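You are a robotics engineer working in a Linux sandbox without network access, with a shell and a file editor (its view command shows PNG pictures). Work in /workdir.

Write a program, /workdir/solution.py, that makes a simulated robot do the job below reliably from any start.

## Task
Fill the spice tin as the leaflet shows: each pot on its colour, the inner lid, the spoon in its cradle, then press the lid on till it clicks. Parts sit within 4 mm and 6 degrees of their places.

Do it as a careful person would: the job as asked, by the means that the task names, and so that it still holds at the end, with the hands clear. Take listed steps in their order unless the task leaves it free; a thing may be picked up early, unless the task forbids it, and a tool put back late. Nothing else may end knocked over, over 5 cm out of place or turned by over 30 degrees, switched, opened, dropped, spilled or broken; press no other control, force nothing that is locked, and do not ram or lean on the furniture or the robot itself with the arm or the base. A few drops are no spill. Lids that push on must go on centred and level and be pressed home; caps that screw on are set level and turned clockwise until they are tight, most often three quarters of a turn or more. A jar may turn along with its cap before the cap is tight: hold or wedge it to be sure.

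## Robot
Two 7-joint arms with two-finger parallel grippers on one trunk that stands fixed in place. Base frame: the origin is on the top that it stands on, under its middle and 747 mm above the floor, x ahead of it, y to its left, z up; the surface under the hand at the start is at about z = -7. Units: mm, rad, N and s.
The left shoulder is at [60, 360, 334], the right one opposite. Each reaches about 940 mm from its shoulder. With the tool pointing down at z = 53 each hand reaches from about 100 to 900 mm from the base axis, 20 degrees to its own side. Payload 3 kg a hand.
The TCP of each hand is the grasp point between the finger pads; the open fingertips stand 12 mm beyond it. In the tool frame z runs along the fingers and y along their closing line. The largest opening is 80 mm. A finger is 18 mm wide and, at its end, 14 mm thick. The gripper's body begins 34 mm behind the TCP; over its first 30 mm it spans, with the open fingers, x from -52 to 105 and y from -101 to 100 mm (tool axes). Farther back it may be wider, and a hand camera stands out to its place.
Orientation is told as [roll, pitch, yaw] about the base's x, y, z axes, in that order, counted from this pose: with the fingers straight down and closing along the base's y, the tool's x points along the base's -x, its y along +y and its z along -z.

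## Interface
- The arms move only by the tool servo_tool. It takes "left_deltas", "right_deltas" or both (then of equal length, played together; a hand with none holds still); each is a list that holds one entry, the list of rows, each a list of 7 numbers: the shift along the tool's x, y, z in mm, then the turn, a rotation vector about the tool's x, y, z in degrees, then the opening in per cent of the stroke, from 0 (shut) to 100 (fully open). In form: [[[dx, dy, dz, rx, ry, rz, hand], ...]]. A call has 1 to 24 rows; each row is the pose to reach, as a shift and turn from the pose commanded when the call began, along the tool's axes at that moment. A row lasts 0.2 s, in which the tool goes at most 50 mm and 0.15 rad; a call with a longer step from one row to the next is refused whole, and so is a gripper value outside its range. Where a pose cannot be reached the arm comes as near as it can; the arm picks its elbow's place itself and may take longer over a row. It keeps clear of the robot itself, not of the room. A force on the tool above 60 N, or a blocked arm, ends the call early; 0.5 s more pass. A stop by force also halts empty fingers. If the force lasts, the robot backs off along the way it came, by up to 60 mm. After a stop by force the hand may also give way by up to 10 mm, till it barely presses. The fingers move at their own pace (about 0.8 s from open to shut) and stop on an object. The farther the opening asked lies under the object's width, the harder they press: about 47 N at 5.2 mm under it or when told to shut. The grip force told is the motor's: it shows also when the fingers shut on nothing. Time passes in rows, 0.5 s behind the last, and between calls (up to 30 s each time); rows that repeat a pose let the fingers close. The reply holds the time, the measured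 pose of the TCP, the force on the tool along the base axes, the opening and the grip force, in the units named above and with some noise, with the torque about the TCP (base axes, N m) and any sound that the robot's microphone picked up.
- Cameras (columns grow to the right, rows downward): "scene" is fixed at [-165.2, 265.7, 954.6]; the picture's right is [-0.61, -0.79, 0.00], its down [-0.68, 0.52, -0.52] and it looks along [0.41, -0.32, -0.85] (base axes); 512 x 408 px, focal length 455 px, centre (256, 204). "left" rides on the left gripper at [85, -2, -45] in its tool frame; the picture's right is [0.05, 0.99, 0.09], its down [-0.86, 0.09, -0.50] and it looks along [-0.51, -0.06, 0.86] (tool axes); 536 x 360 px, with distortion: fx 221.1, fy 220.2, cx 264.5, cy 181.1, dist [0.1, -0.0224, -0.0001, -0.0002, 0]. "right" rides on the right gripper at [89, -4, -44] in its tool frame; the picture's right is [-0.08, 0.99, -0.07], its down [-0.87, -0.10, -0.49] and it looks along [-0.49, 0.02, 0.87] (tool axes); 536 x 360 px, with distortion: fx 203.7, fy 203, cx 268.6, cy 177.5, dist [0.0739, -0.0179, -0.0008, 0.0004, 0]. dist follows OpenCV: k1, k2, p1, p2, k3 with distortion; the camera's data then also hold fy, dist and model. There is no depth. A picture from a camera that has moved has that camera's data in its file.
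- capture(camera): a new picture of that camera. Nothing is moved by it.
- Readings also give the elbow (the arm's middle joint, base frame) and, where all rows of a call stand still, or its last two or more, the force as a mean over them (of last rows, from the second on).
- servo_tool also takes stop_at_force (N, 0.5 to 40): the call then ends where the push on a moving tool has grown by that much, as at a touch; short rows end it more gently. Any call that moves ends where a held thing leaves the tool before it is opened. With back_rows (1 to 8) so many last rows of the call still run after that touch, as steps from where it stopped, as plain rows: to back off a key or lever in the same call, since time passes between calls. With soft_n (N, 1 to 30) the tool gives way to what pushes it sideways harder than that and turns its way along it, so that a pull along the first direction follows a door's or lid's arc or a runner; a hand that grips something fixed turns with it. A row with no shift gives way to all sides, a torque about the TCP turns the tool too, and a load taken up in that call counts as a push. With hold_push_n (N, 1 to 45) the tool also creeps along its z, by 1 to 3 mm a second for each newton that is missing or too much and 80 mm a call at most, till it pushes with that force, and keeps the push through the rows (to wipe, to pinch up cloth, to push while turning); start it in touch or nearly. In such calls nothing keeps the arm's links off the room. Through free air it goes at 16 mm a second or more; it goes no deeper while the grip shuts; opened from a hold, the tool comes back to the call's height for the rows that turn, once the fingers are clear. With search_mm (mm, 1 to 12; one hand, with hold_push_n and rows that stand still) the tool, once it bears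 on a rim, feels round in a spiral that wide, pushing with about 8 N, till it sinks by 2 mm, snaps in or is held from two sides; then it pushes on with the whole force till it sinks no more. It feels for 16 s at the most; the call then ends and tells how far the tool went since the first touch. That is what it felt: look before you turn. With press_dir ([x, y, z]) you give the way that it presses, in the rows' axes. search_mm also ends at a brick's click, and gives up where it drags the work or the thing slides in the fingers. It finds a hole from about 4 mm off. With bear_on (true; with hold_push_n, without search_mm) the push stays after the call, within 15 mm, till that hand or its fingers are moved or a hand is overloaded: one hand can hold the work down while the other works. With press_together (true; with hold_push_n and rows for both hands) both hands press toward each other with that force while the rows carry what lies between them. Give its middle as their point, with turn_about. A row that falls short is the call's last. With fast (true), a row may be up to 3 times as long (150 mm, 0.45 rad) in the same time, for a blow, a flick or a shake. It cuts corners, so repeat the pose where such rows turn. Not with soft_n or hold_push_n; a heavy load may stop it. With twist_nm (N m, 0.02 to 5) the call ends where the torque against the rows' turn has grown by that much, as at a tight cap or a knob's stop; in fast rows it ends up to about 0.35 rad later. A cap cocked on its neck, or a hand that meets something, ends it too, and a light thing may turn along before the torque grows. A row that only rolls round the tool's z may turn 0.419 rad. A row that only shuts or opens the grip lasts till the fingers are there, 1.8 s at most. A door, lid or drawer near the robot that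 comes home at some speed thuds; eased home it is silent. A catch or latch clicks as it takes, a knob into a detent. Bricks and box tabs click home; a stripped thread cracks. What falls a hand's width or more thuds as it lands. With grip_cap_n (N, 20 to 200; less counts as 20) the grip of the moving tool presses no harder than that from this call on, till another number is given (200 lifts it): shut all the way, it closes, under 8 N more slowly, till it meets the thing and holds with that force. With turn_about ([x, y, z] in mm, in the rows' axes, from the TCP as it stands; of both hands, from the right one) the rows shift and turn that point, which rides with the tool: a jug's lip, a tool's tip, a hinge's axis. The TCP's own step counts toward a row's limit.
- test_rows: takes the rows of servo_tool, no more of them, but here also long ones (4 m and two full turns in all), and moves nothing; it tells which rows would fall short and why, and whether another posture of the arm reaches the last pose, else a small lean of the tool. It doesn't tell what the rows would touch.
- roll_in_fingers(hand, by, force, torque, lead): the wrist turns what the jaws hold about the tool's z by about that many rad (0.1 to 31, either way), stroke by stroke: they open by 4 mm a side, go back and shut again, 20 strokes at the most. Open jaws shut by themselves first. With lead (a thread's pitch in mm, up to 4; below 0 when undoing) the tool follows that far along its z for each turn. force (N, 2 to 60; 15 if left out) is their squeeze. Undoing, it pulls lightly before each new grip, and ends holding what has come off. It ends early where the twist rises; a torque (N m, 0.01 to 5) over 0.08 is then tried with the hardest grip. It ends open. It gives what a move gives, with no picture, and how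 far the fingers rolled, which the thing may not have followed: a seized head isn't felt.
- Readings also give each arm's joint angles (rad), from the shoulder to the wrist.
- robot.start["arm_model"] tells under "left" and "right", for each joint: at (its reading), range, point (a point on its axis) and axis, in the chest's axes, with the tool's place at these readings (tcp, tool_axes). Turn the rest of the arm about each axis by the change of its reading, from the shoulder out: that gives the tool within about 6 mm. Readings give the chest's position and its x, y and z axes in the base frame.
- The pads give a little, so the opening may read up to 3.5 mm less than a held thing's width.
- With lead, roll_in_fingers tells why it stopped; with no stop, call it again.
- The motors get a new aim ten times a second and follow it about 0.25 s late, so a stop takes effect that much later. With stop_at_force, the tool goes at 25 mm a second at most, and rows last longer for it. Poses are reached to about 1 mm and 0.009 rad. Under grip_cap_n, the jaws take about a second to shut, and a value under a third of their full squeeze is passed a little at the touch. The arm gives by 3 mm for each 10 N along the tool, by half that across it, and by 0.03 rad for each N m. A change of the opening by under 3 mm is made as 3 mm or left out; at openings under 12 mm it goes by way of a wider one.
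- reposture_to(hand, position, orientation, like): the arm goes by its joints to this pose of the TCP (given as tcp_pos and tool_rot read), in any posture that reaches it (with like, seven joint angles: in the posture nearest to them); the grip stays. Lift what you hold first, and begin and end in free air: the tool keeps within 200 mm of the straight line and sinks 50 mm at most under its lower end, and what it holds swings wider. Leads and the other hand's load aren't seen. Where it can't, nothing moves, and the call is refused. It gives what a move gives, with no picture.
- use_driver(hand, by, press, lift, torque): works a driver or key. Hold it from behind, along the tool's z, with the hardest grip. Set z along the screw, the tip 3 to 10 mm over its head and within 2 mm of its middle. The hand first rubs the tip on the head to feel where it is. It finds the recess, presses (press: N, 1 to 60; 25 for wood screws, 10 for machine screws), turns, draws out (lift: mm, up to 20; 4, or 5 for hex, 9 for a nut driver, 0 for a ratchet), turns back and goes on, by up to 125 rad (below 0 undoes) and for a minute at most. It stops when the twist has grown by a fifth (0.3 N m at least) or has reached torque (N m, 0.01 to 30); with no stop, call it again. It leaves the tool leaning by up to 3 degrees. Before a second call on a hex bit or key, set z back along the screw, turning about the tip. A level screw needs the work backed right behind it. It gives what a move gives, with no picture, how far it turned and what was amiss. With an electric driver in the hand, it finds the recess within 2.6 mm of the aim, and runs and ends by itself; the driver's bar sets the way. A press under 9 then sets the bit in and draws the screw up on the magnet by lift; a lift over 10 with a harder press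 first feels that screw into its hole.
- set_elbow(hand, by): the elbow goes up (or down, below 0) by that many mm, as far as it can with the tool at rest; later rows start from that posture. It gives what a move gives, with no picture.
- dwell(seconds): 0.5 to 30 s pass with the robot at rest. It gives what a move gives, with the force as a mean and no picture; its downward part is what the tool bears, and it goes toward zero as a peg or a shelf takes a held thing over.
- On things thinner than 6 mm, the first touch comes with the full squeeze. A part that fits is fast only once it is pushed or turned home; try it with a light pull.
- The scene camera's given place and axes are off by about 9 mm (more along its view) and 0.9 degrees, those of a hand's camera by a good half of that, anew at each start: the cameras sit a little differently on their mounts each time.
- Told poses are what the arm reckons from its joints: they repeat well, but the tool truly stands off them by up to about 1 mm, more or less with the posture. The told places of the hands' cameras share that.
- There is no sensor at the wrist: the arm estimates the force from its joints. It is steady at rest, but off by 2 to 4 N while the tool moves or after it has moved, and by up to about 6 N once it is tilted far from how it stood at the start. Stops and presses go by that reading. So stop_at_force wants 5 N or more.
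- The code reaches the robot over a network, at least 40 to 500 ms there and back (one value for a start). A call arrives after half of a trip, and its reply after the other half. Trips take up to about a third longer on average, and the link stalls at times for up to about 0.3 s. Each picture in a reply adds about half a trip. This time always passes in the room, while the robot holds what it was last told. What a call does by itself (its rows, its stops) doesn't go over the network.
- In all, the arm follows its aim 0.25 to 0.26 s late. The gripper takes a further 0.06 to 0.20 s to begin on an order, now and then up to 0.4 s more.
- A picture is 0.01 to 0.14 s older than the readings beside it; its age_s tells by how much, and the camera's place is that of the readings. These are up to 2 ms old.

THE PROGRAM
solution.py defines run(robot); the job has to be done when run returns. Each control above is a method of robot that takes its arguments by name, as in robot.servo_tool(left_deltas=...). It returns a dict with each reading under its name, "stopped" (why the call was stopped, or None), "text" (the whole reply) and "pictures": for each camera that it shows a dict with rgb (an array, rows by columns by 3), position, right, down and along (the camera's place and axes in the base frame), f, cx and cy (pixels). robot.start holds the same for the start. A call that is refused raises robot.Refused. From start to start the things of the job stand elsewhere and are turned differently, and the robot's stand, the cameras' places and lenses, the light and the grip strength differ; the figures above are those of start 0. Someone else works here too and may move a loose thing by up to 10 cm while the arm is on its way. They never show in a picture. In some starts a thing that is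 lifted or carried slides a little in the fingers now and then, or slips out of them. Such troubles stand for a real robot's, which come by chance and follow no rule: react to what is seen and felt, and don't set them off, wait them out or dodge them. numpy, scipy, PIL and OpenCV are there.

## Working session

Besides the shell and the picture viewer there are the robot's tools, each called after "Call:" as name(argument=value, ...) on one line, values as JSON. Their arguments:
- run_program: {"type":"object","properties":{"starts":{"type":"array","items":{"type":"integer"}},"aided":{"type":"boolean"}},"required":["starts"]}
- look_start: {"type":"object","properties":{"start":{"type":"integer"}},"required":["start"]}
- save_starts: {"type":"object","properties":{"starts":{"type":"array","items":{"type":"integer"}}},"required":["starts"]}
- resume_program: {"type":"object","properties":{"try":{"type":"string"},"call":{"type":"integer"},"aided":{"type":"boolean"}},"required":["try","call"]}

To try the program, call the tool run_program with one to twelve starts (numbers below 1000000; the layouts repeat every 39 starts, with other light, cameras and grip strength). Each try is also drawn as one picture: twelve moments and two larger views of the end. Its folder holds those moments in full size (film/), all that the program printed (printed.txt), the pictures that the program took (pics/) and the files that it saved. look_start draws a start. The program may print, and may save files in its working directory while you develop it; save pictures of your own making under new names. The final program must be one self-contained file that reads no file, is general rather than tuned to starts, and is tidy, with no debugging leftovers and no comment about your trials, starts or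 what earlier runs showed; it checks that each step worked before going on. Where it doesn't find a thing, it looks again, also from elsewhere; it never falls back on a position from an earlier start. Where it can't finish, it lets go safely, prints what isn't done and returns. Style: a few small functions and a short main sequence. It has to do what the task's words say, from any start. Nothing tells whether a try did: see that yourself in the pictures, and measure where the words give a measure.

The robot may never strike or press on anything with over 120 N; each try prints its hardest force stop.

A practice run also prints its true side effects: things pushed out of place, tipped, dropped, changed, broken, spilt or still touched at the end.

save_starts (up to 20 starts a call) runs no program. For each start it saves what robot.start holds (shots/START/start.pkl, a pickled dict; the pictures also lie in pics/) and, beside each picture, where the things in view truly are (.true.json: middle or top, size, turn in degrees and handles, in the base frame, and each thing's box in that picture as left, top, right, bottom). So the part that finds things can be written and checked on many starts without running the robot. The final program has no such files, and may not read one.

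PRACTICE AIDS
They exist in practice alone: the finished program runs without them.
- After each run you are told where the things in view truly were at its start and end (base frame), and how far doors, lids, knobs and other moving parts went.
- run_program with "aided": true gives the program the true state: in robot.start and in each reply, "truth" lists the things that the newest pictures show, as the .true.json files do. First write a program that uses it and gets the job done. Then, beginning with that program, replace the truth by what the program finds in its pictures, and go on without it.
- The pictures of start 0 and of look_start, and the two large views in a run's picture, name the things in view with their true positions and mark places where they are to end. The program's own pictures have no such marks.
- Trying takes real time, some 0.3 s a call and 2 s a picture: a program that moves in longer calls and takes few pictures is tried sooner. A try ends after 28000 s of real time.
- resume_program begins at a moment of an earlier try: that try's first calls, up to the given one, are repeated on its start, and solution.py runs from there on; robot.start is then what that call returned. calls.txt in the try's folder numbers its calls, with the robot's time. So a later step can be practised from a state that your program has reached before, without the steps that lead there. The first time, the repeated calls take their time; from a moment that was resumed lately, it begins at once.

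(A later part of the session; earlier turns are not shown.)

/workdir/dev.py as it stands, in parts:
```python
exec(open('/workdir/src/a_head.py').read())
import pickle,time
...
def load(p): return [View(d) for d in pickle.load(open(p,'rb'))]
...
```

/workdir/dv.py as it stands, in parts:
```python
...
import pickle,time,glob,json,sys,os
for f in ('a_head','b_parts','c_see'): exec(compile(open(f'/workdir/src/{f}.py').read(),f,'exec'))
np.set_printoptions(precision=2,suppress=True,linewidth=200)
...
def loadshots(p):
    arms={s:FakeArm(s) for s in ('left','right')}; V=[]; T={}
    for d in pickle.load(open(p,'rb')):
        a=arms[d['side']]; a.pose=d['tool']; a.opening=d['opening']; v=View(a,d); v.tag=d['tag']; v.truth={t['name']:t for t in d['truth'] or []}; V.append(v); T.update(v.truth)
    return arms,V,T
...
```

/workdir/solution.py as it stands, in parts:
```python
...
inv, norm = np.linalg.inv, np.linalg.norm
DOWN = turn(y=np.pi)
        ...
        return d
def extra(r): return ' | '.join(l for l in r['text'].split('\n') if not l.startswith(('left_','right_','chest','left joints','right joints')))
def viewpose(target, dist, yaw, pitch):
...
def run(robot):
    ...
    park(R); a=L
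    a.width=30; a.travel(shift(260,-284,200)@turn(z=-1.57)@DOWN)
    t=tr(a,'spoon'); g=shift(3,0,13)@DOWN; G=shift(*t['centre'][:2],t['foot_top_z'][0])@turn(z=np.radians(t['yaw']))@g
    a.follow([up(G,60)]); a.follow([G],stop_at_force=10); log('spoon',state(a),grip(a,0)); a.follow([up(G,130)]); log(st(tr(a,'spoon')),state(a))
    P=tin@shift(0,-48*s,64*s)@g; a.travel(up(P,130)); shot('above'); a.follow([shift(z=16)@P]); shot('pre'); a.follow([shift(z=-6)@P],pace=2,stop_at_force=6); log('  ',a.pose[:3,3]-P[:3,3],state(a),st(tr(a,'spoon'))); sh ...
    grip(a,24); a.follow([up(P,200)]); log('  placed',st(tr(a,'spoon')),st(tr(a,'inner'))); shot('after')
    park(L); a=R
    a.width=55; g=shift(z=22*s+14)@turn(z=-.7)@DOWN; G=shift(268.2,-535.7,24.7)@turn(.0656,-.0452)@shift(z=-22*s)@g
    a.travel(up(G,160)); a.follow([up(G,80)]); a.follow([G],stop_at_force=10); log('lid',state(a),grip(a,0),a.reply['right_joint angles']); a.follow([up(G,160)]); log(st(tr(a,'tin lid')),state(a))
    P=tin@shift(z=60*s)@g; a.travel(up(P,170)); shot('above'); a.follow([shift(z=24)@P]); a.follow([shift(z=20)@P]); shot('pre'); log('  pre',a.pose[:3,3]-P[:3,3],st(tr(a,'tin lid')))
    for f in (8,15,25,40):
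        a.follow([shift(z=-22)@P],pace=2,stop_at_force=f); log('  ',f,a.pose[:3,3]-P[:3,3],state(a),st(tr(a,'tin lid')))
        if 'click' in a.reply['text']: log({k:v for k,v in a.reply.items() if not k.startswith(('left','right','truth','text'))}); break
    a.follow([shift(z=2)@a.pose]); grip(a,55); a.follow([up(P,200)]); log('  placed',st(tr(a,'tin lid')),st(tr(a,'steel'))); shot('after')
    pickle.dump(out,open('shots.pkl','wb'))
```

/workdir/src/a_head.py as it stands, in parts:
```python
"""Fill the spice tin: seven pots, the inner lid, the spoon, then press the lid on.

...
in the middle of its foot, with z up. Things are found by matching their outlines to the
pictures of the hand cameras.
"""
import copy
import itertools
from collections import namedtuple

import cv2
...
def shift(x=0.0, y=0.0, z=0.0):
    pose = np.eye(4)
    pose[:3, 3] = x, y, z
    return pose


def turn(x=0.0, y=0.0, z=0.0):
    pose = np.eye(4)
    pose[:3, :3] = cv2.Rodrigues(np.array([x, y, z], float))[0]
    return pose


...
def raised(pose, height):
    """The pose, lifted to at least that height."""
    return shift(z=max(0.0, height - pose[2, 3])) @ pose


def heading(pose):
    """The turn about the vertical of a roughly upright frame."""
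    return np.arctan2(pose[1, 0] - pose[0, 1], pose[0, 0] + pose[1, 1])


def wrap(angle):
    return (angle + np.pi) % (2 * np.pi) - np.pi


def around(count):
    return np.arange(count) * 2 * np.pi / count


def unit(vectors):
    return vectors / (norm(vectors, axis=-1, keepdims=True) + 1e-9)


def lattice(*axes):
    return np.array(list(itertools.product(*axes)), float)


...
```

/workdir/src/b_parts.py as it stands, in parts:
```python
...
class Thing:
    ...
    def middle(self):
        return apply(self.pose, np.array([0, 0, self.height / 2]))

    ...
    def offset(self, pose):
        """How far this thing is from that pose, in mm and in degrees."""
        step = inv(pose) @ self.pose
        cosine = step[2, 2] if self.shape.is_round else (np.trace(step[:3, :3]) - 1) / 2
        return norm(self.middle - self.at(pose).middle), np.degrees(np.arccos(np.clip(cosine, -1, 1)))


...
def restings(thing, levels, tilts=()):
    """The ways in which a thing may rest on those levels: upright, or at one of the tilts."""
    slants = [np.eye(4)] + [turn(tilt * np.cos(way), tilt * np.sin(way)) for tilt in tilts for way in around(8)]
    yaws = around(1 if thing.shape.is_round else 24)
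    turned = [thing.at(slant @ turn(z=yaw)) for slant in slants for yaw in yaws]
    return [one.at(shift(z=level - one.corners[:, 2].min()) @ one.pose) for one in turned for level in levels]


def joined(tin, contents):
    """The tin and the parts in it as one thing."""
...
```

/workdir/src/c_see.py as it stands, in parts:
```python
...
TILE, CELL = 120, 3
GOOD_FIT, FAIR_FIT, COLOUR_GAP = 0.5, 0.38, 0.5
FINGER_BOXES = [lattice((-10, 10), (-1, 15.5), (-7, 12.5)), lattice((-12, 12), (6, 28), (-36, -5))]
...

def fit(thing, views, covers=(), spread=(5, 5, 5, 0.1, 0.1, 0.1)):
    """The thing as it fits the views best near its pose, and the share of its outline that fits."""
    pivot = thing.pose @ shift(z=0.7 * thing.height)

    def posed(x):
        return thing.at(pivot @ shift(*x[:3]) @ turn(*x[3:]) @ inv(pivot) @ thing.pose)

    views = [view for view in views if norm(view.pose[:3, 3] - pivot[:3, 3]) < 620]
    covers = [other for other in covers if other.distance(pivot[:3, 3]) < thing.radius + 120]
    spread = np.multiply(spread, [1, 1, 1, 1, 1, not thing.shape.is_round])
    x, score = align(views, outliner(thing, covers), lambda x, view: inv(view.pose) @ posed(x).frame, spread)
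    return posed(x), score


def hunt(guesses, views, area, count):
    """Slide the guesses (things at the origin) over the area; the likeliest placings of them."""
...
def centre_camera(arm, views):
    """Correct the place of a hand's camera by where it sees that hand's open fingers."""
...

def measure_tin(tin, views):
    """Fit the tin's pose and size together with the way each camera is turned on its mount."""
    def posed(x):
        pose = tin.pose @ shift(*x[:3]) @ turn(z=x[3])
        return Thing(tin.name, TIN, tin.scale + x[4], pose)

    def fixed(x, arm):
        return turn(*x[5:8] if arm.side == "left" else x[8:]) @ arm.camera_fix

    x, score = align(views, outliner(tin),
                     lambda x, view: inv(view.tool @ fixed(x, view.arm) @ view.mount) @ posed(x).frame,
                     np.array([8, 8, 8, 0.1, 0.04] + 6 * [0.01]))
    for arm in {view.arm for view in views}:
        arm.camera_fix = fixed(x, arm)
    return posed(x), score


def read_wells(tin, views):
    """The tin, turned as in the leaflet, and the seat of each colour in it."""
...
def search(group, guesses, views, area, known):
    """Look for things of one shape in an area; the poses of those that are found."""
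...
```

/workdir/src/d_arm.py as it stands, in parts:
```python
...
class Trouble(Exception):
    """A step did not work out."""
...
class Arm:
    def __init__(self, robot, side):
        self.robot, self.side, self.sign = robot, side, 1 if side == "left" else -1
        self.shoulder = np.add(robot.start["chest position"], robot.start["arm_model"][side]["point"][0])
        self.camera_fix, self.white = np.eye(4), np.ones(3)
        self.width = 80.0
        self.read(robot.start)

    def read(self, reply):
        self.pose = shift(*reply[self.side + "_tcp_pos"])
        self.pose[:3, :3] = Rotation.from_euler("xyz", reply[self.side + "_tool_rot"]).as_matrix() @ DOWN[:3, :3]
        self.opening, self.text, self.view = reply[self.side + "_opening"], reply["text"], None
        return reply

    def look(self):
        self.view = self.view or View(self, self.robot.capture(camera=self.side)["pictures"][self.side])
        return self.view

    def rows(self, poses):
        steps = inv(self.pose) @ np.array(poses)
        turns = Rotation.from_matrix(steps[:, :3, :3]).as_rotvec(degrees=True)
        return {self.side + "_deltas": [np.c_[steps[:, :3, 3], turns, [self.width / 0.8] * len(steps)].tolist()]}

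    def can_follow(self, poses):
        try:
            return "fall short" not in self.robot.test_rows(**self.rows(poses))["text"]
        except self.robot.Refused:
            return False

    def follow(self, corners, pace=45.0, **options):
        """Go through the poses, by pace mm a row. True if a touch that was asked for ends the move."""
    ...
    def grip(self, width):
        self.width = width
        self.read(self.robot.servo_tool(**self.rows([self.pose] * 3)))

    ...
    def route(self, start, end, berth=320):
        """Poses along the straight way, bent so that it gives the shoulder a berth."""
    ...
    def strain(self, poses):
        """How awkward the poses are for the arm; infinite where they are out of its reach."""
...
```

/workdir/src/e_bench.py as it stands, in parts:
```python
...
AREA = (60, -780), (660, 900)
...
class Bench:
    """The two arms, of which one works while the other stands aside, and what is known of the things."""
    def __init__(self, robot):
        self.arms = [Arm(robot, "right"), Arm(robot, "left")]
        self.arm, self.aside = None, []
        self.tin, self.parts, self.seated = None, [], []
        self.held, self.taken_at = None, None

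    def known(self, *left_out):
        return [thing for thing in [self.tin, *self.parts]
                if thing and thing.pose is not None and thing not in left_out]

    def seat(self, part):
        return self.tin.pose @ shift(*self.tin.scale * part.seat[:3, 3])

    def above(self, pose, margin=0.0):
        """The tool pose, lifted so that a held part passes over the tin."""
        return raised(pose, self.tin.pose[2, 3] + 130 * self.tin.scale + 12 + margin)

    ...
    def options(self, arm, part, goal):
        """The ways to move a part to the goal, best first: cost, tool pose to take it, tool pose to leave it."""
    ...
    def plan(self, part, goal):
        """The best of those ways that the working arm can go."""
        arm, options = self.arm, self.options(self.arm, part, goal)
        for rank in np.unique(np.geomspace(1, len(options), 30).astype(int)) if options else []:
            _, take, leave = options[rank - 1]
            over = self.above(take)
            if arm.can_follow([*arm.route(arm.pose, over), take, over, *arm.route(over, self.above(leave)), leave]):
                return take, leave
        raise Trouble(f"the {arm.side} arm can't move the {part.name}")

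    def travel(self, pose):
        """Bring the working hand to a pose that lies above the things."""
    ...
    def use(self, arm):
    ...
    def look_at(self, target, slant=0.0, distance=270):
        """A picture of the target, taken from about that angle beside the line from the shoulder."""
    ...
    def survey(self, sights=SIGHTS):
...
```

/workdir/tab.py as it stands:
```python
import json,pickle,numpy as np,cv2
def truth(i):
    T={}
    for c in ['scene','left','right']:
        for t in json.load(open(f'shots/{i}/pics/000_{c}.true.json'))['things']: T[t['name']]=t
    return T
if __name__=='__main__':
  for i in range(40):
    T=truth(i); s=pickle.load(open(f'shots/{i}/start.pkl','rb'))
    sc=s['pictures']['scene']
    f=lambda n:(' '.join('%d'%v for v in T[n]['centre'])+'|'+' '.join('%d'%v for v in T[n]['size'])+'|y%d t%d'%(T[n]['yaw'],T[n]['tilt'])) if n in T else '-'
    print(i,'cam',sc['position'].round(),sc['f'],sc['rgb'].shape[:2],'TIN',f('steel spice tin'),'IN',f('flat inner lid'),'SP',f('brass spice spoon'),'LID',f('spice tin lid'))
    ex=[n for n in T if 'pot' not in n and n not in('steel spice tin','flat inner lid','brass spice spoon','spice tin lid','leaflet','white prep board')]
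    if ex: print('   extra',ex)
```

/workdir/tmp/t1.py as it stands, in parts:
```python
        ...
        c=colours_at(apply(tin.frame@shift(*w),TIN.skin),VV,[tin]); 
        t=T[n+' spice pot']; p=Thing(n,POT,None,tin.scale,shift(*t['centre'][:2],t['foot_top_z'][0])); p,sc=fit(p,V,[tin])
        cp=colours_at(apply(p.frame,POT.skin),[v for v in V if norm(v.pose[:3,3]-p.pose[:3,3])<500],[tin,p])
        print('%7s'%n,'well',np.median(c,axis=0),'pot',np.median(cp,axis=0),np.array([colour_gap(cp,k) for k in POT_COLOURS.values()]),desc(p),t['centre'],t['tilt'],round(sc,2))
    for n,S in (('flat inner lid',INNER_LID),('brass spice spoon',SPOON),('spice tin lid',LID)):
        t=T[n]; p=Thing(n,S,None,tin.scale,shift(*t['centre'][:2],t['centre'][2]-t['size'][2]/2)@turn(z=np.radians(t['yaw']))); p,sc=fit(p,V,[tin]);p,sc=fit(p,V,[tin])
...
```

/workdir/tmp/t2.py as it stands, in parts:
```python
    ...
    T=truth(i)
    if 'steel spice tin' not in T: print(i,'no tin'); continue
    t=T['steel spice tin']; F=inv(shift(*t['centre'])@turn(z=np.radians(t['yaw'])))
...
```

View /workdir/tmp/a.png

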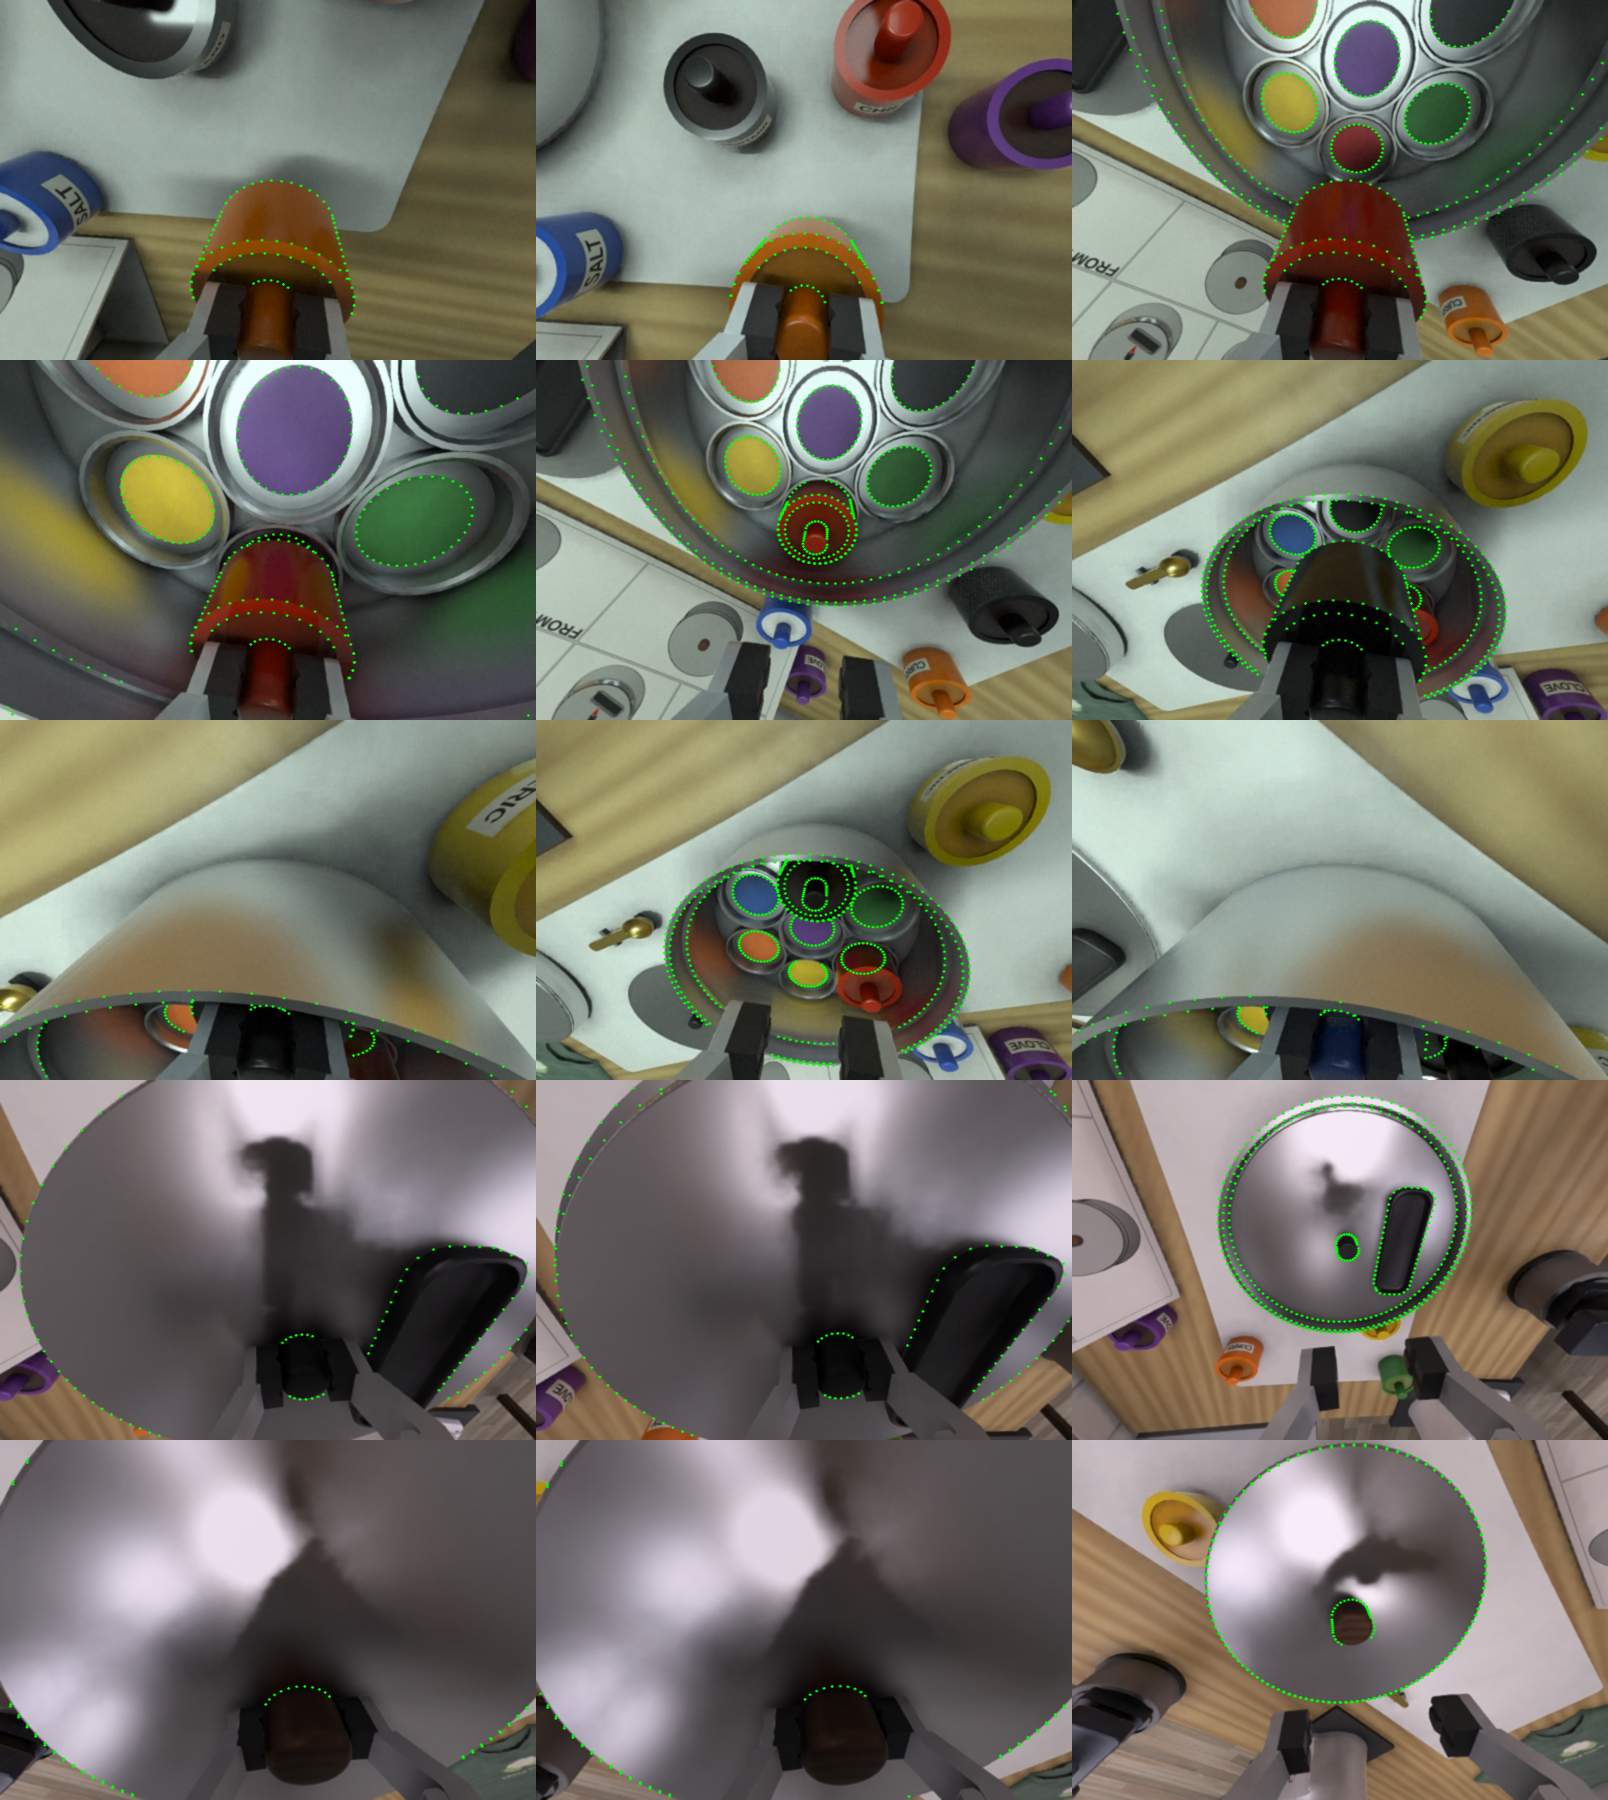

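```bash
cd /workdir && cat > src/f_find.py <<'E'


# ---------------------------------------------------------------- finding

def find_tin(bench, views):
    """Find the tin in a survey, then measure it and true up the cameras from close by."""
    guesses = [Thing("tin", TIN, scale, shift(z=6) @ turn(z=yaw))
               for scale, yaw in lattice((0.93, 1.0, 1.07), around(24)[:4])]
    fits = [fit(rough, views) for rough in hunt(guesses, views, AREA, 9)]
    if not fits:
        return False
    tin, _ = measure_tin(max(fits, key=lambda pair: pair[1])[0], views)
    bench.tin, _ = read_wells(tin, views)
    bench.layout, close = bench.tin.pose, []
    for arm in bench.arms[::-1]:
        bench.use(arm)
        close += [bench.look_at(tin.middle, arm.sign * slant, 220) for slant in (-2.0, -0.8, 0.4)]
    tin, score = measure_tin(measure_tin(tin, views + close)[0], close)
    bench.tin, bench.wells = read_wells(tin, close)
    bench.layout = bench.tin.pose
    views += close
    return score > GOOD_FIT


def find_everything(bench):
    for _ in range(3):
        views = bench.survey()
        for arm in bench.arms:
            centre_camera(arm, [view for view in views if view.arm is arm])
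        if find_tin(bench, views):
            break
    else:
        raise Trouble("the tin is nowhere to be seen")
    kinds = [[(name + " pot", POT, POT_COLOURS[name], seat) for name, seat in bench.wells.items()],
             [("inner lid", INNER_LID, POT_COLOURS["black"], shift(z=LEDGE))],
             [("spoon", SPOON, BRASS, CRADLE)], [("lid", LID, WALNUT, shift(z=LID_SEAT))]]
    for kind in kinds:
        group = [Thing(name, shape, bench.tin.scale, None, colour, seat) for name, shape, colour, seat in kind]
        guesses = restings(group[0], bench.layout[2, 3] + np.array([2, -BOARD]))
        for part, pose in search(group, guesses, views, AREA, bench.known()).items():
            part.pose = pose
        bench.parts += group


def model_of(bench, thing):
    """What to match to the pictures for this thing, and the things that may hide it."""
    if thing is bench.tin:
        return joined(thing, bench.seated), bench.known(thing, *bench.seated)
    return thing, bench.known(thing)


def update(bench, thing, pose):
    for part in bench.seated if thing is bench.tin else []:
        part.pose = pose @ inv(thing.pose) @ part.pose
    thing.pose = pose


def track(bench, thing):
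    """Update a thing's pose from the present picture. False if it isn't seen near its old place."""
    (model, covers), views = model_of(bench, thing), [bench.arm.look()]
    spread = ON_TABLE if thing is bench.tin else LOOSE
    seen, score = fit(fit(model, views, covers, spread)[0], views, covers, spread)
    if score < GOOD_FIT or (thing is not bench.held and mismatch(seen, thing.colour, views, covers) > COLOUR_GAP):
        return False
    update(bench, thing, seen.pose)
    return True


def seek(bench, thing, views, area):
    """Search an area for a thing that has been moved or has fallen."""
    model, covers = model_of(bench, thing)
    board = bench.layout[2, 3]
    if thing is bench.tin:
        rounds = [[model.at(shift(z=board) @ turn(z=heading(thing.pose) + yaw)) for yaw in (-0.3, 0, 0.3)]]
    else:
        rounds = [restings(thing, board + np.array(levels), tilts) for levels, tilts in (
            ((2, -BOARD), ()), ((0, -BOARD), (0.3, 0.6, np.pi / 2)), ((WELL_TOP, 40, 66), (0.3, 0.7, np.pi / 2)))]
    for guesses in rounds:
        for pose in search([model], guesses, views, area, covers).values():
            update(bench, thing, pose)
            return True
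    return False


def find(bench, thing):
    """Bring a thing's pose up to date, looking ever more widely where it isn't at its old place."""
    if thing.pose is not None:
        if track(bench, thing):
            return
        spot = np.r_[thing.middle[:2], bench.layout[2, 3] + 30]
        views = [bench.look_at(spot)]
        if track(bench, thing):
            return
        views += [bench.look_at(spot, bench.arm.sign * slant, 320) for slant in (1.0, -1.3)]
        if seek(bench, thing, views, (spot[:2] - 180, spot[:2] + 180)):
            return
    if not seek(bench, thing, bench.survey(), AREA):
        raise Trouble(f"the {thing.name} is nowhere to be seen")
E
cat > src/g_job.py <<'E'


# ---------------------------------------------------------------- the job

def best_arm(bench, part, goal):
    """The arm that moves the part to the goal most easily, or None."""
    costs = {arm: options[0][0] + 3 * (arm is not bench.arm) + 15 * bench.failures[arm, part]
             for arm in bench.arms if (options := bench.options(arm, part, goal))}
    return min(costs, key=costs.get, default=None)


def stopover(bench, part):
    """A free place beside the tin where a part can be stood and then be taken anew."""
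    spots = [bench.layout @ shift(x, y) for x, y in lattice(range(-260, 381, 40), range(-70, 131, 40))]
    spots.sort(key=lambda spot: norm(spot[:3, 3] - part.middle))
    for spot, yaw in itertools.product(spots, around(1 if part.shape.is_round else 4)):
        pose = spot @ turn(z=yaw)
        if all(norm((other.middle - spot[:3, 3])[:2]) > other.radius + part.radius + 12 for other in bench.known(part)):
            if best_arm(bench, part, pose) and best_arm(bench, part.at(pose), bench.seat(part)):
                return pose
    raise Trouble(f"the {part.name} is out of reach")


def holds(arm, part):
    return abs(arm.opening - part.scale * part.shape.hold[2]) < 4.5


def pick_up(bench, part, goal):
    """Take the part and lift it. Returns the tool pose that would leave it at the goal."""
    arm = bench.arm
    arm.width = part.scale * part.shape.hold[2] + 16
    bench.travel(bench.above(bench.plan(part, goal)[0]))
    if not track(bench, part):
        raise Trouble(f"the {part.name} has moved")
    take, leave = bench.plan(part, goal)
    hold = inv(part.pose) @ take
    bench.travel(bench.above(take))
    if arm.follow([take @ shift(z=-32)], stop_at_force=12) or not track(bench, part):
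        raise Trouble(f"the way to the {part.name} has changed")
    take = part.pose @ hold
    arm.follow([take @ shift(z=-24), take], pace=4, stop_at_force=9)
    if norm((inv(take) @ arm.pose)[:3, 3]) > 5:
        raise Trouble(f"the fingers met something at the {part.name}")
    arm.grip(0)
    if not holds(arm, part):
        raise Trouble(f"the fingers missed the {part.name}")
    bench.held, bench.in_hand, bench.taken_at = part, inv(hold), arm.pose
    arm.follow([shift(z=12) @ arm.pose, bench.above(arm.pose)], pace=20)
    return leave


def lower(bench, part, goal):
    """Look at the part in the hand and lower it onto the goal till it bears. True if it got there."""
    arm = bench.arm
    part.pose = arm.pose @ bench.in_hand
    track(bench, part)
    bench.in_hand = inv(arm.pose) @ part.pose
    if part.shape.is_round:
        goal = goal @ turn(z=heading(part.pose) - heading(goal))
    leave = goal @ inv(bench.in_hand)
    inward = shift(*2.5 * unit(bench.tin.pose - goal)[:2, 3] * 0)
    off_wall = shift(*(bench.tin.pose - goal)[:2, 3] * 0.035) @ leave
    arm.follow([bench.above(off_wall)])
    if not arm.follow([shift(z=22) @ off_wall, shift(z=17) @ leave], stop_at_force=10):
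        arm.follow([shift(z=16) @ leave, shift(z=-4) @ leave], pace=2, stop_at_force=7)
    return arm.pose[2, 3] - leave[2, 3] < 4.5


def press_home(arm):
    """Press the held lid down till it clicks."""
    arm.follow([shift(z=-22) @ arm.pose], pace=1.5, stop_at_force=38)
    if not arm.clicked:
        arm.follow([arm.pose] * 12, hold_push_n=45, press_dir=(-arm.pose[2, :3]).tolist())


def set_down(bench, part, leave, stop):
    """Carry the held part to its seat, or to the stopover, and let go of it there."""
    arm = bench.arm
    bench.travel(bench.above(leave))
    for _ in range(3):
        part.pose = arm.pose @ bench.in_hand
        if stop is None and not track(bench, bench.tin) and part.radius < 60:
            raise Trouble("the tin has moved")
        if lower(bench, part, bench.seat(part) if stop is None else stop):
            break
        arm.follow([bench.above(arm.pose)], pace=15)
    else:
        raise Trouble(f"the {part.name} doesn't go in")
    if part.shape is LID and stop is None:
        press_home(arm)
    let_go(bench)


def let_go(bench):
    """Open the fingers a little and rise."""
    arm = bench.arm
    if bench.held:
        bench.held.pose, bench.held = arm.pose @ bench.in_hand, None
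    if arm.width == 0:
        arm.grip(max(arm.opening, 11) + 9)
    arm.follow([arm.pose @ shift(z=-8), arm.pose @ shift(z=-22), bench.above(arm.pose @ shift(z=-22))], pace=25)


def back_off(bench):
    """After a mishap: put back what the hand still holds, and rise."""
    arm = bench.arm
    if bench.held:
        arm.grip(0)
        if arm.opening > 4:
            arm.follow([bench.above(arm.pose)], pace=15)
            bench.travel(bench.above(bench.taken_at))
            arm.follow([bench.taken_at], stop_at_force=9)
    let_go(bench)


def is_seated(bench, part):
    distance, angle = part.offset(bench.seat(part))
    return distance < 3.3 and angle < 5 and (part.shape is not LID or any(arm.clicked for arm in bench.arms))


def move_part(bench, part):
    stop = None if best_arm(bench, part, bench.seat(part)) else stopover(bench, part)
    arm = best_arm(bench, part, bench.seat(part) if stop is None else stop)
    if arm is not bench.arm or part.radius > 60:
        bench.use(arm)
        bench.look_at(bench.tin.middle)
        find(bench, bench.tin)
        bench.use(arm)
    set_down(bench, part, pick_up(bench, part, bench.seat(part) if stop is None else stop), stop)
    find(bench, bench.tin)
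    find(bench, part)


def put_in(bench, part):
    """Get one part onto its seat, starting afresh after each mishap."""
    unsure, reason = part.pose is None, "it doesn't sit right"
    for _ in range(8):
        try:
            if unsure:
                find(bench, part)
                find(bench, bench.tin)
            if not is_seated(bench, part):
                move_part(bench, part)
            if is_seated(bench, part):
                return bench.seated.append(part)
            unsure = False
        except Trouble as trouble:
            unsure, reason = True, trouble
            back_off(bench)
    raise Trouble(f"the {part.name} is not in place ({reason})")


def run(robot):
    bench = Bench(robot)
    try:
        find_everything(bench)
        for part in bench.parts:
            put_in(bench, part)
        bench.use(None)
        print("Done: the tin is filled and its lid has clicked home.")
    except (Trouble, robot.Refused) as trouble:
        left = ", ".join(part.name for part in bench.parts if part not in bench.seated)
        print(f"Stopped: {trouble}. Not put in: {left or 'nothing' if bench.parts else 'everything'}.")
E
python3 - <<'E'
def sub(f,a,b):
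    s=open(f).read(); assert a in s,(f,a); open(f,'w').write(s.replace(a,b))
sub('src/g_job.py',"    inward = shift(*2.5 * unit(bench.tin.pose - goal)[:2, 3] * 0)\n","")
sub('src/c_see.py',"spread=(5, 5, 5, 0.1, 0.1, 0.1))","spread=LOOSE)")
sub('src/c_see.py',"GOOD_FIT, FAIR_FIT","LOOSE, ON_TABLE = (5, 5, 5, 0.1, 0.1, 0.1), (5, 5, 0, 0, 0, 0.05)  # how far a fit may shift and turn\nGOOD_FIT, FAIR_FIT")
sub('src/a_head.py',"import namedtuple","import Counter, namedtuple")
sub('src/d_arm.py',"        self.width = 80.0\n","        self.width, self.clicked = 80.0, False\n")
sub('src/d_arm.py','''reply["text"], None
''','''reply["text"], None
        self.clicked |= bool(re.search("heard:.*(click|snap)", self.text))
''')
sub('src/a_head.py',"import itertools\n","import itertools\nimport re\n")
sub('src/e_bench.py','''        self.tin, self.parts, self.seated = None, [], []
        self.held, self.taken_at = None, None
''','''        self.tin = self.layout = self.wells = None
        self.parts, self.seated, self.failures = [], [], Counter()
        self.held = self.in_hand = self.taken_at = None
''')
sub('src/e_bench.py','''        return [thing for thing in [self.tin, *self.parts]
                if thing and thing.pose is not None and thing not in left_out]''','''        names = [thing.name for thing in left_out]
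        return [thing for thing in [self.tin, *self.parts] if thing.pose is not None and thing.name not in names]''')
sub('src/e_bench.py','''        raise Trouble(f"the {arm.side} arm can't move''','''        self.failures[arm, part] += 1
        raise Trouble(f"the {arm.side} arm can't move''')
E
cat > ed.py <<'E'
def sub(f,a,b):
    f='/workdir/src/'+f+'.py'; s=open(f).read(); assert s.count(a)==1,(f,a,s.count(a)); open(f,'w').write(s.replace(a,b))
def func(f,name,new):
    """replace a def (top level or method) by new text"""
    import re
    f='/workdir/src/'+f+'.py'; L=open(f).read().split('\n')
    i=[k for k,l in enumerate(L) if re.match(r'\s*def '+name+r'\(',l)]; assert len(i)==1,(name,i); i=i[0]
    ind=len(L[i])-len(L[i].lstrip()); j=i+1
    while j<len(L) and (not L[j].strip() or len(L[j])-len(L[j].lstrip())>ind): j+=1
    while not L[j-1].strip(): j-=1
    if not new:
        while j<len(L) and not L[j].strip(): j+=1
    L[i:j]=new.strip('\n').split('\n') if new else []; open(f,'w').write('\n'.join(L))
E
cat > src/z_tail.py <<'E'


# ======== development log
import pickle as _pk, time as _tm, traceback as _tb
np.set_printoptions(precision=1, suppress=True, linewidth=200)
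_LOG = open('log.txt', 'w'); _S = dict(clock=0, truth={}, shots=[], bench=None)
def _log(*a): print('%6.1f' % _S['clock'], *a, file=_LOG, flush=True)
def _desc(t): return '%s c%s yaw%.1f tilt%.1f' % (t.name, t.middle, np.degrees(heading(t.pose)), np.degrees(np.arccos(min(1, t.pose[2, 2])))) if t.pose is not None else t.name + ' MISSING'
def _true(t):
    n = {'tin': 'steel spice tin', 'lid': 'spice tin lid', 'inner lid': 'flat inner lid', 'spoon': 'brass spice spoon'}.get(t.name, t.name.replace(' pot', ' spice pot'))
    x = _S['truth'].get(n)
    if not x: return ''
    if t.pose is None: return 'TRUE %s tilt %s' % (x['centre'], x['tilt'])
    return 'ERR %s%s ttilt %s' % (t.middle - x['centre'], '' if t.shape.is_round else ' dyaw %.1f' % np.degrees(wrap(heading(t.pose) - np.radians(x['yaw']))), x['tilt'])
def _extra(r): return ' | '.join(l for l in r['text'].split('\n') if not l.startswith(('left_', 'right_', 'chest', 'left joints', 'right joints', 'clock')))[:230].replace('the force on the tool changed by as much as was asked; the commanded pose now lies on the row\'s line, as far along as the tool got', 'TOUCH')
class _Spy:
    def __init__(s, r): s.r = r; s.start = r.start; s.Refused = r.Refused
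    def __getattr__(s, name):
        def call(**k):
            try: r = getattr(s.r, name)(**k)
            except s.Refused as e: _log('   REFUSED', name, e); raise
            _S['clock'] = r.get('clock', _S['clock'])
            side = k.get('hand') or k.get('camera') or ('left' if 'left_deltas' in k else 'right')
            if name == 'capture':
                _S['truth'].update({t['name']: t for t in r.get('truth') or []})
                b = _S['bench']; a = [a for a in b.arms if a.side == side][0]
                d = dict(r['pictures'][side], side=side, tool=a.pose, opening=a.opening, truth=r.get('truth'), tag=_S['clock'], fix=a.camera_fix, white=a.white,
                         things={t.name: t.pose for t in [b.tin] + b.parts if t}, scale=b.tin and b.tin.scale, seated=[t.name for t in b.seated], layout=b.layout)
                d['rgb'] = cv2.imencode('.png', d['rgb'])[1]; _S['shots'].append(d)
            elif name == 'test_rows':
                if 'short' in r['text']: _log('     test', r['text'][:200])
            else:
                _log('    ', name[:5], side[0], np.array(r[side + '_tcp_pos']), 'rot', np.degrees(r[side + '_tool_rot']).round(), 'F', np.array(r[side + '_force']), 'w', r[side + '_opening'], 'q', np.array(r[side + '_joint angles']), _extra(r))
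            return r
        return call
def _wrap(name, before=None, after=None):
    f = globals()[name]
    def g(*a, **k):
        if before: _log(before(*a, **k))
        t0 = _tm.process_time(); r = f(*a, **k)
        if after: _log(after(r, *a, **k), '(%.1fs)' % (_tm.process_time() - t0))
        return r
    globals()[name] = g
_fit = fit
def fit(*a, **k):
    r = _fit(*a, **k); _S['score'] = r[1]; _S['mm'] = -1; return r
_mm = mismatch
def mismatch(*a):
    _S['mm'] = _mm(*a); return _S['mm']
_wrap('track', after=lambda r, b, t, *a, **k: '  track%s #%d %s sc%.2f mm%.2f %s %s' % (' held' * (t is b.held), len(_S['shots']) - 1, 'ok' if r else 'LOST', _S['score'], _S['mm'], _desc(t), _true(t)))
_wrap('seek', after=lambda r, b, t, *a: '  SEEK #%d %s %s %s' % (len(_S['shots']) - 1, r, _desc(t), _true(t)))
_wrap('measure_tin', after=lambda r, *a: '  measure s%.3f sc%.2f %s %s' % (r[0].scale, r[1], _desc(r[0]), _true(r[0])))
_wrap('find_everything', after=lambda r, b: 'FOUND\n' + '\n'.join('         found %s %s' % (_desc(t), _true(t)) for t in [b.tin] + b.parts))
_wrap('put_in', before=lambda b, p: 'PUT ' + p.name)
_wrap('stopover', after=lambda r, b, p: '  STOPOVER %s' % r[:3, 3])
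_wrap('lower', after=lambda r, b, p, g, *a: '  lower %s dz %.1f' % ('ok' if r else 'JAM', (b.arm.pose @ b.in_hand)[2, 3] - g[2, 3]))
_wrap('is_seated', after=lambda r, b, p: '  seated? %s %s' % (r, np.array(p.offset(b.seat(p)))))
def _tinit(s, m): Exception.__init__(s, m); _log('TROUBLE', m)
Trouble.__init__ = _tinit
_binit = Bench.__init__
def _bi(s, r): _binit(s, r); _S['bench'] = s
Bench.__init__ = _bi
_run = run
def run(robot):
    try: _run(_Spy(robot))
    except Exception: _log(_tb.format_exc()); print(_tb.format_exc()[-600:])
    _log('END cpu', _tm.process_time()); _pk.dump(_S['shots'], open('shots.pkl', 'wb'))
E
cat > mk.sh <<'E'
#!/bin/bash
cd /workdir; cat src/[a-h]_*.py > solution.py; [ "$1" = dev ] && cat src/z_tail.py >> solution.py; [ -n "$2" ] && cat $2 >> solution.py; python3 -m py_compile solution.py; wc -l solution.py
E
chmod +x mk.sh; ./mk.sh dev
python3 - <<'E'
s=open('/workdir/dv.py').read()
s=s.replace("for f in ('a_head','b_parts','c_see'): exec(compile(open(f'/workdir/src/{f}.py').read(),f,'exec'))","for f in sorted(glob.glob('/workdir/src/[a-h]_*.py')): exec(compile(open(f).read(),f,'exec'))")
s=s.replace("        a=arms[d['side']];","        if d['rgb'].ndim<3: d['rgb']=cv2.imdecode(d['rgb'],1); arms[d['side']].camera_fix=d['fix']; arms[d['side']].white=d['white']\n        a=arms[d['side']];").replace("v.tag=d['tag'];","v.tag=d['tag']; v.d=d;")
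open('/workdir/dv.py','w').write(s)
import pickle; print(pickle.load(open('/workdir/shots/0/start.pkl','rb')).keys())
E
```

```text
1077 solution.py
dict_keys(['stopped', 'text', 'clock', 'left_tcp_pos', 'left_tool_rot', 'left_force', 'left_torque', 'left_opening', 'left_grip_force', 'left_joint angles', 'left_elbow', 'right_tcp_pos', 'right_tool_rot', 'right_force', 'right_torque', 'right_opening', 'right_grip_force', 'right_joint angles', 'right_elbow', 'chest position', 'chest axes', 'pictures', 'arm_model'])
```

```bash
cd /workdir && wc -l src/*.py && cat > tmp/t4.py <<'E'
import sys; sys.path.insert(0,'/workdir')
from dv import *
from tab import truth
class Rb: pass
def mkbench(i):
    T=truth(i)
    if 'steel spice tin' not in T: return None
    r=Rb(); r.start=pickle.load(open(f'shots/{i}/start.pkl','rb')); b=Bench(r)
    t=T['steel spice tin']; s=t['size'][0]/200
    def P(t,h): return shift(*t['centre'][:2],t['centre'][2]-t['size'][2]/2)@turn(z=np.radians(t['yaw']))
    b.tin=Thing('tin',TIN,s,P(t,0)); b.layout=b.tin.pose
    W=dict(zip('purple orange yellow red green black blue'.split(),WELLS))
    for n,tn,S,seat in [(c,c+' spice pot',POT,shift(*W[c],4)) for c in POT_COLOURS]+[('inner','flat inner lid',INNER_LID,shift(z=60)),('spoon','brass spice spoon',SPOON,CRADLE),('lid','spice tin lid',LID,shift(z=64))]:
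        if tn in T: b.parts.append(Thing(n,S,s,P(T[tn],0),None,seat))
    return b
if __name__=='__main__':
  for i in range(39):
    b=mkbench(i)
    if not b: continue
    out=[]; t0=time.time(); b.arm=b.arms[0]
    for p in b.parts:
        a=best_arm(b,p,b.seat(p))
        if a is None:
            try: st=stopover(b,p); out.append(p.name[:3]+':RELAY')
            except Trouble: out.append(p.name[:3]+':NONE')
        else:
            c,tk,lv=b.options(a,p,b.seat(p))[0]; b.arm=a
            out.append('%s:%s%d/%d'%(p.name[:3],a.side[0].upper(),c,round(np.degrees(np.arcsin(lv[2,0])))))
        p.pose=b.seat(p)
    print(i,b.tin.pose[:2,3].round(),' '.join(out),round(time.time()-t0,1))
E
python3 tmp/t4.py
```

```text
   68 src/a_head.py
  157 src/b_parts.py
  285 src/c_see.py
  110 src/d_arm.py
  130 src/e_bench.py
   13 src/exp_common.py
   60 src/explore_arm.py
   98 src/f_find.py
  162 src/g_job.py
   67 src/z_tail.py
 1150 total
0 [331. -82.] pur:R9/0 red:R9/0 yel:R9/0 ora:R9/0 gre:R9/0 blu:R10/10 bla:R9/0 inn:R8/0 spo:L7/20 lid:R9/20 1.0
1 [298. -68.] pur:R9/0 red:R9/0 yel:R9/0 ora:R9/0 gre:R9/0 blu:R11/-10 bla:R9/0 inn:R8/0 spo:R18/45 lid:R10/20 0.9
2 [293. -61.] pur:R9/0 red:R9/0 yel:R11/-10 ora:R9/0 gre:R9/0 blu:R10/10 bla:R9/0 inn:R8/0 spo:R16/45 lid:R10/20 0.9
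4 [312. -98.] pur:R9/0 yel:R9/0 ora:R9/10 gre:R9/-10 blu:R11/-10 bla:R9/0 inn:R8/0 spo:R20/45 lid:R11/20 0.8
5 [345. 161.] pur:L9/0 red:L9/0 yel:L9/0 ora:R10/-10 gre:R10/0 blu:L10/10 bla:L12/20 inn:L9/-10 spo:L6/20 lid:L7/0 0.9
6 [348. -40.] pur:R9/0 red:R9/0 yel:R10/-10 ora:R9/0 gre:R9/0 blu:R9/0 bla:R9/0 inn:R9/0 spo:L6/20 lid:R9/10 0.9
8 [338.  -8.] pur:R9/0 red:R9/0 yel:R12/-10 ora:R9/0 gre:R9/0 blu:R9/0 bla:R9/0 inn:R9/0 spo:RELAY lid:R9/20 1.0
9 [331. -28.] pur:R10/0 red:R9/0 yel:R9/0 ora:R9/0 gre:L9/0 blu:L10/0 bla:R9/0 inn:R8/0 spo:L6/20 lid:L13/20 0.9
10 [331.   8.] pur:R9/0 red:R9/0 yel:R9/0 ora:R9/0 gre:R9/0 blu:R9/0 bla:R12/-10 inn:R8/0 lid:R12/30 0.8
11 [316. -91.] pur:R9/0 red:R9/0 yel:R10/0 ora:R9/0 gre:R9/0 blu:R10/10 bla:R9/0 inn:R8/0 spo:R18/45 lid:R10/20 0.9
12 [331. -38.] pur:R9/0 red:R9/0 yel:R11/-10 ora:R9/0 gre:R9/0 blu:R11/-10 bla:R9/0 inn:R8/0 spo:L6/20 lid:L12/20 0.9
13 [324. -78.] pur:R9/0 yel:R9/0 gre:R9/0 blu:R10/0 bla:R9/0 inn:R8/0 spo:R19/45 lid:R8/10 0.6
15 [302. 319.] pur:L13/20 red:L10/10 yel:L9/10 ora:L15/20 gre:L20/20 blu:R20/20 bla:RELAY inn:R8/0 spo:R5/-10 lid:R8/10 3.5
16 [324. -58.] pur:R9/0 red:R9/0 yel:R9/0 ora:R9/0 gre:R9/0 blu:R9/0 bla:R11/-10 inn:R9/0 spo:L7/0 lid:R8/10 0.9
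18 [337. -74.] pur:R9/0 red:R9/0 yel:R10/0 ora:R9/0 gre:R9/0 blu:R9/0 bla:R9/0 inn:R8/0 spo:L7/10 lid:R9/10 0.9
19 [320. -39.] pur:R9/0 red:R9/0 yel:R9/0 ora:R9/0 gre:R9/0 blu:R11/-10 bla:R10/0 inn:R8/0 spo:L4/0 lid:R12/20 0.9
20 [320. -48.] pur:R9/0 red:R9/0 yel:R10/0 ora:R9/0 gre:R9/0 blu:R9/0 bla:R9/0 inn:R8/0 spo:L6/20 lid:R8/0 0.9
21 [299. -92.] pur:R9/0 red:R9/0 yel:R10/-10 ora:R9/10 gre:R9/0 blu:R10/10 bla:R9/0 inn:R8/0 spo:R19/45 lid:R9/10 0.9
22 [302.  -6.] pur:R13/20 red:R9/0 yel:R9/0 ora:R9/0 gre:L9/0 blu:L11/10 bla:R9/0 inn:R8/0 lid:R13/30 0.8
23 [259. -52.] pur:R9/0 red:R10/-10 yel:R10/0 ora:R10/10 gre:R9/0 blu:R10/10 bla:R9/0 inn:R9/0 spo:L14/30 lid:R9/10 0.9
24 [323. 306.] pur:L12/20 red:L10/10 yel:L10/10 ora:L28/30 gre:L18/20 blu:L17/20 bla:L17/20 inn:L12/20 lid:L10/20 0.9
25 [333. -68.] pur:R9/0 red:R9/0 yel:R9/0 ora:R9/0 gre:R9/0 blu:L9/0 bla:L9/0 inn:L8/0 spo:L6/10 lid:R11/20 0.9
27 [306. 429.] pur:L14/10 red:L9/10 yel:L10/10 ora:L19/20 gre:L13/-10 blu:RELAY bla:L19/20 inn:L12/20 spo:R8/-10 lid:R12/20 4.5
29 [332. 190.] pur:R9/0 red:L9/0 yel:L9/0 ora:RELAY gre:L11/10 blu:L11/10 bla:L12/20 inn:L9/10 spo:L6/20 lid:L8/10 1.1
30 [327. -51.] pur:R10/0 red:R9/0 yel:R9/0 ora:R9/0 gre:R10/-10 blu:R9/0 bla:R9/0 inn:R8/0 spo:L5/10 lid:R10/20 1.0
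31 [306. 260.] pur:R13/10 red:L12/20 yel:L10/0 gre:L17/20 blu:R9/0 bla:L18/20 inn:L11/20 spo:R4/0 lid:R9/20 0.8
33 [330. -49.] pur:R9/0 red:R9/0 yel:R9/0 ora:R9/0 gre:R9/0 blu:R9/0 bla:R9/0 inn:R9/0 spo:R9/30 lid:R8/10 1.0
34 [350. 342.] pur:L12/20 red:L9/0 yel:L9/0 ora:L12/10 gre:L13/-10 blu:L20/20 bla:L14/20 inn:L9/10 spo:R4/0 lid:R8/10 0.9
35 [295. 349.] pur:L13/20 red:L33/-30 yel:L10/10 ora:L20/20 gre:L30/-30 blu:L27/30 bla:L27/30 inn:R8/0 spo:R10/0 lid:R9/10 0.9
37 [310. -66.] pur:R9/0 red:R9/0 yel:R10/-10 ora:R9/0 gre:R9/0 blu:R10/10 bla:R9/0 inn:R8/0 spo:L7/10 lid:R9/20 1.0
38 [301. -82.] pur:R9/0 red:R9/0 yel:R9/0 ora:R9/10 gre:R9/0 blu:R10/10 bla:R9/0 inn:R10/10 spo:RELAY lid:R10/20 1.1
```

```bash
cd /workdir && python3 - <<'E'
from tab import *
o=[]
for i in range(39):
    T=truth(i); t=T.get('brass spice spoon')
    if t: o.append((round(min(np.hypot(t['centre'][0]-60,t['centre'][1]+s*360) for s in (1,-1))),i,t['centre'],t['yaw'],t['tilt']))
    else: print(i,'none',T.get('steel spice tin',{}).get('centre'))
for x in sorted(o): print(x)
E
cat > tmp/exp_spoon.py <<'E'
def _run(robot):
    b=Bench(robot)
    for arm in b.arms[::-1]:
        b.use(arm)
        for x,y,yw in [(190,-245,-85),(217,-290,-91),(215,-270,-90),(230,-295,-90),(245,-270,-90)]:
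          for yaw in (0,np.pi):
            S=shift(x,y,14)@turn(z=np.radians(yw))
            start=shift(330,-150,170)@turn(z=np.radians(yw)+yaw)@DOWN
            if not np.isfinite(arm.strain(start)): continue
            try: b.travel(start)
            except Trouble: continue
            for gx in (0,-27):
                out=[]
                for lean in np.radians([-20,-10,0,10,20,30,45]):
                    P=S@shift(gx,0,1.5+12*np.cos(lean)+8*abs(np.sin(lean)))@turn(z=yaw)@turn(y=lean)@DOWN
                    t=robot.r.test_rows(**arm.rows([*arm.route(arm.pose,raised(P,150)),raised(P,80),P]))['text']
                    t2=robot.r.test_rows(**arm.rows([*arm.route(arm.pose,raised(P,70)),P]))['text'] if 'fall short' in t else ''
                    out.append('%d:%s(%.0f)'%(round(np.degrees(lean)),'OK' if 'fall short' not in t else 'low' if 'fall short' not in t2 else 'post' if 'another posture' in t else '-',arm.strain(P)))
                _log('RES',arm.side,x,y,round(yaw),gx,' '.join(out))
E
./mk.sh dev tmp/exp_spoon.py
```

```text
3 none None
7 none None
10 none [331.0, 8.0, 43.0]
22 none [302.0, -6.0, 46.0]
24 none [323.0, 306.0, 39.0]
(159, 38, [198.0, -281.0, 17.0], 85.0, 0)
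(166, 4, [210.0, -290.0, 13.0], -95.0, 0)
(172, 21, [217.0, -290.0, 19.0], -91.0, 0)
(175, 23, [200.0, -255.0, 17.0], -84.0, 0)
(180, 11, [224.0, -286.0, 20.0], -93.0, 0)
(181, 1, [216.0, -268.0, 13.0], -90.0, 0)
(183, 32, [221.0, -273.0, 15.0], -87.0, 0)
(191, 37, [230.0, -272.0, 12.0], -67.0, 5)
(192, 13, [237.0, -285.0, 20.0], -91.0, 0)
(193, 2, [225.0, -260.0, 19.0], -87.0, 0)
(198, 17, [235.0, -268.0, 19.0], -92.0, 0)
(202, 36, [238.0, -264.0, 14.0], 97.0, 0)
(207, 18, [243.0, -263.0, 19.0], -94.0, 0)
(207, 25, [244.0, -265.0, 17.0], -92.0, 0)
(208, 26, [250.0, -275.0, 19.0], -84.0, 0)
(210, 16, [255.0, -282.0, 16.0], 99.0, 0)
(213, 27, [222.0, 221.0, 17.0], -91.0, 0)
(213, 33, [243.0, -251.0, 18.0], -119.0, 0)
(214, 0, [260.0, -284.0, 16.0], -88.0, 0)
(217, 30, [254.0, -262.0, 22.0], -88.0, 0)
(223, 19, [255.0, -251.0, 12.0], -57.0, 0)
(224, 28, [253.0, -247.0, 13.0], 90.0, 0)
(229, 14, [261.0, -250.0, 22.0], -83.0, 0)
(231, 9, [250.0, -229.0, 19.0], -90.0, 0)
(232, 12, [256.0, -236.0, 16.0], -89.0, 0)
(232, 20, [266.0, -254.0, 18.0], -83.0, 0)
(238, 6, [261.0, -233.0, 12.0], -92.0, 0)
(262, 35, [217.0, 150.0, 19.0], 104.0, 0)
(281, 8, [298.0, -210.0, 19.0], 81.0, 5)
(292, 15, [227.0, 121.0, 20.0], -88.0, 0)
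(295, 34, [260.0, 143.0, 16.0], -92.0, 0)
(353, 31, [239.0, 56.0, 21.0], -86.0, 0)
(379, 5, [245.0, -29.0, 22.0], -95.0, 0)
(400, 29, [249.0, -7.0, 20.0], -90.0, 0)
1096 solution.py
```

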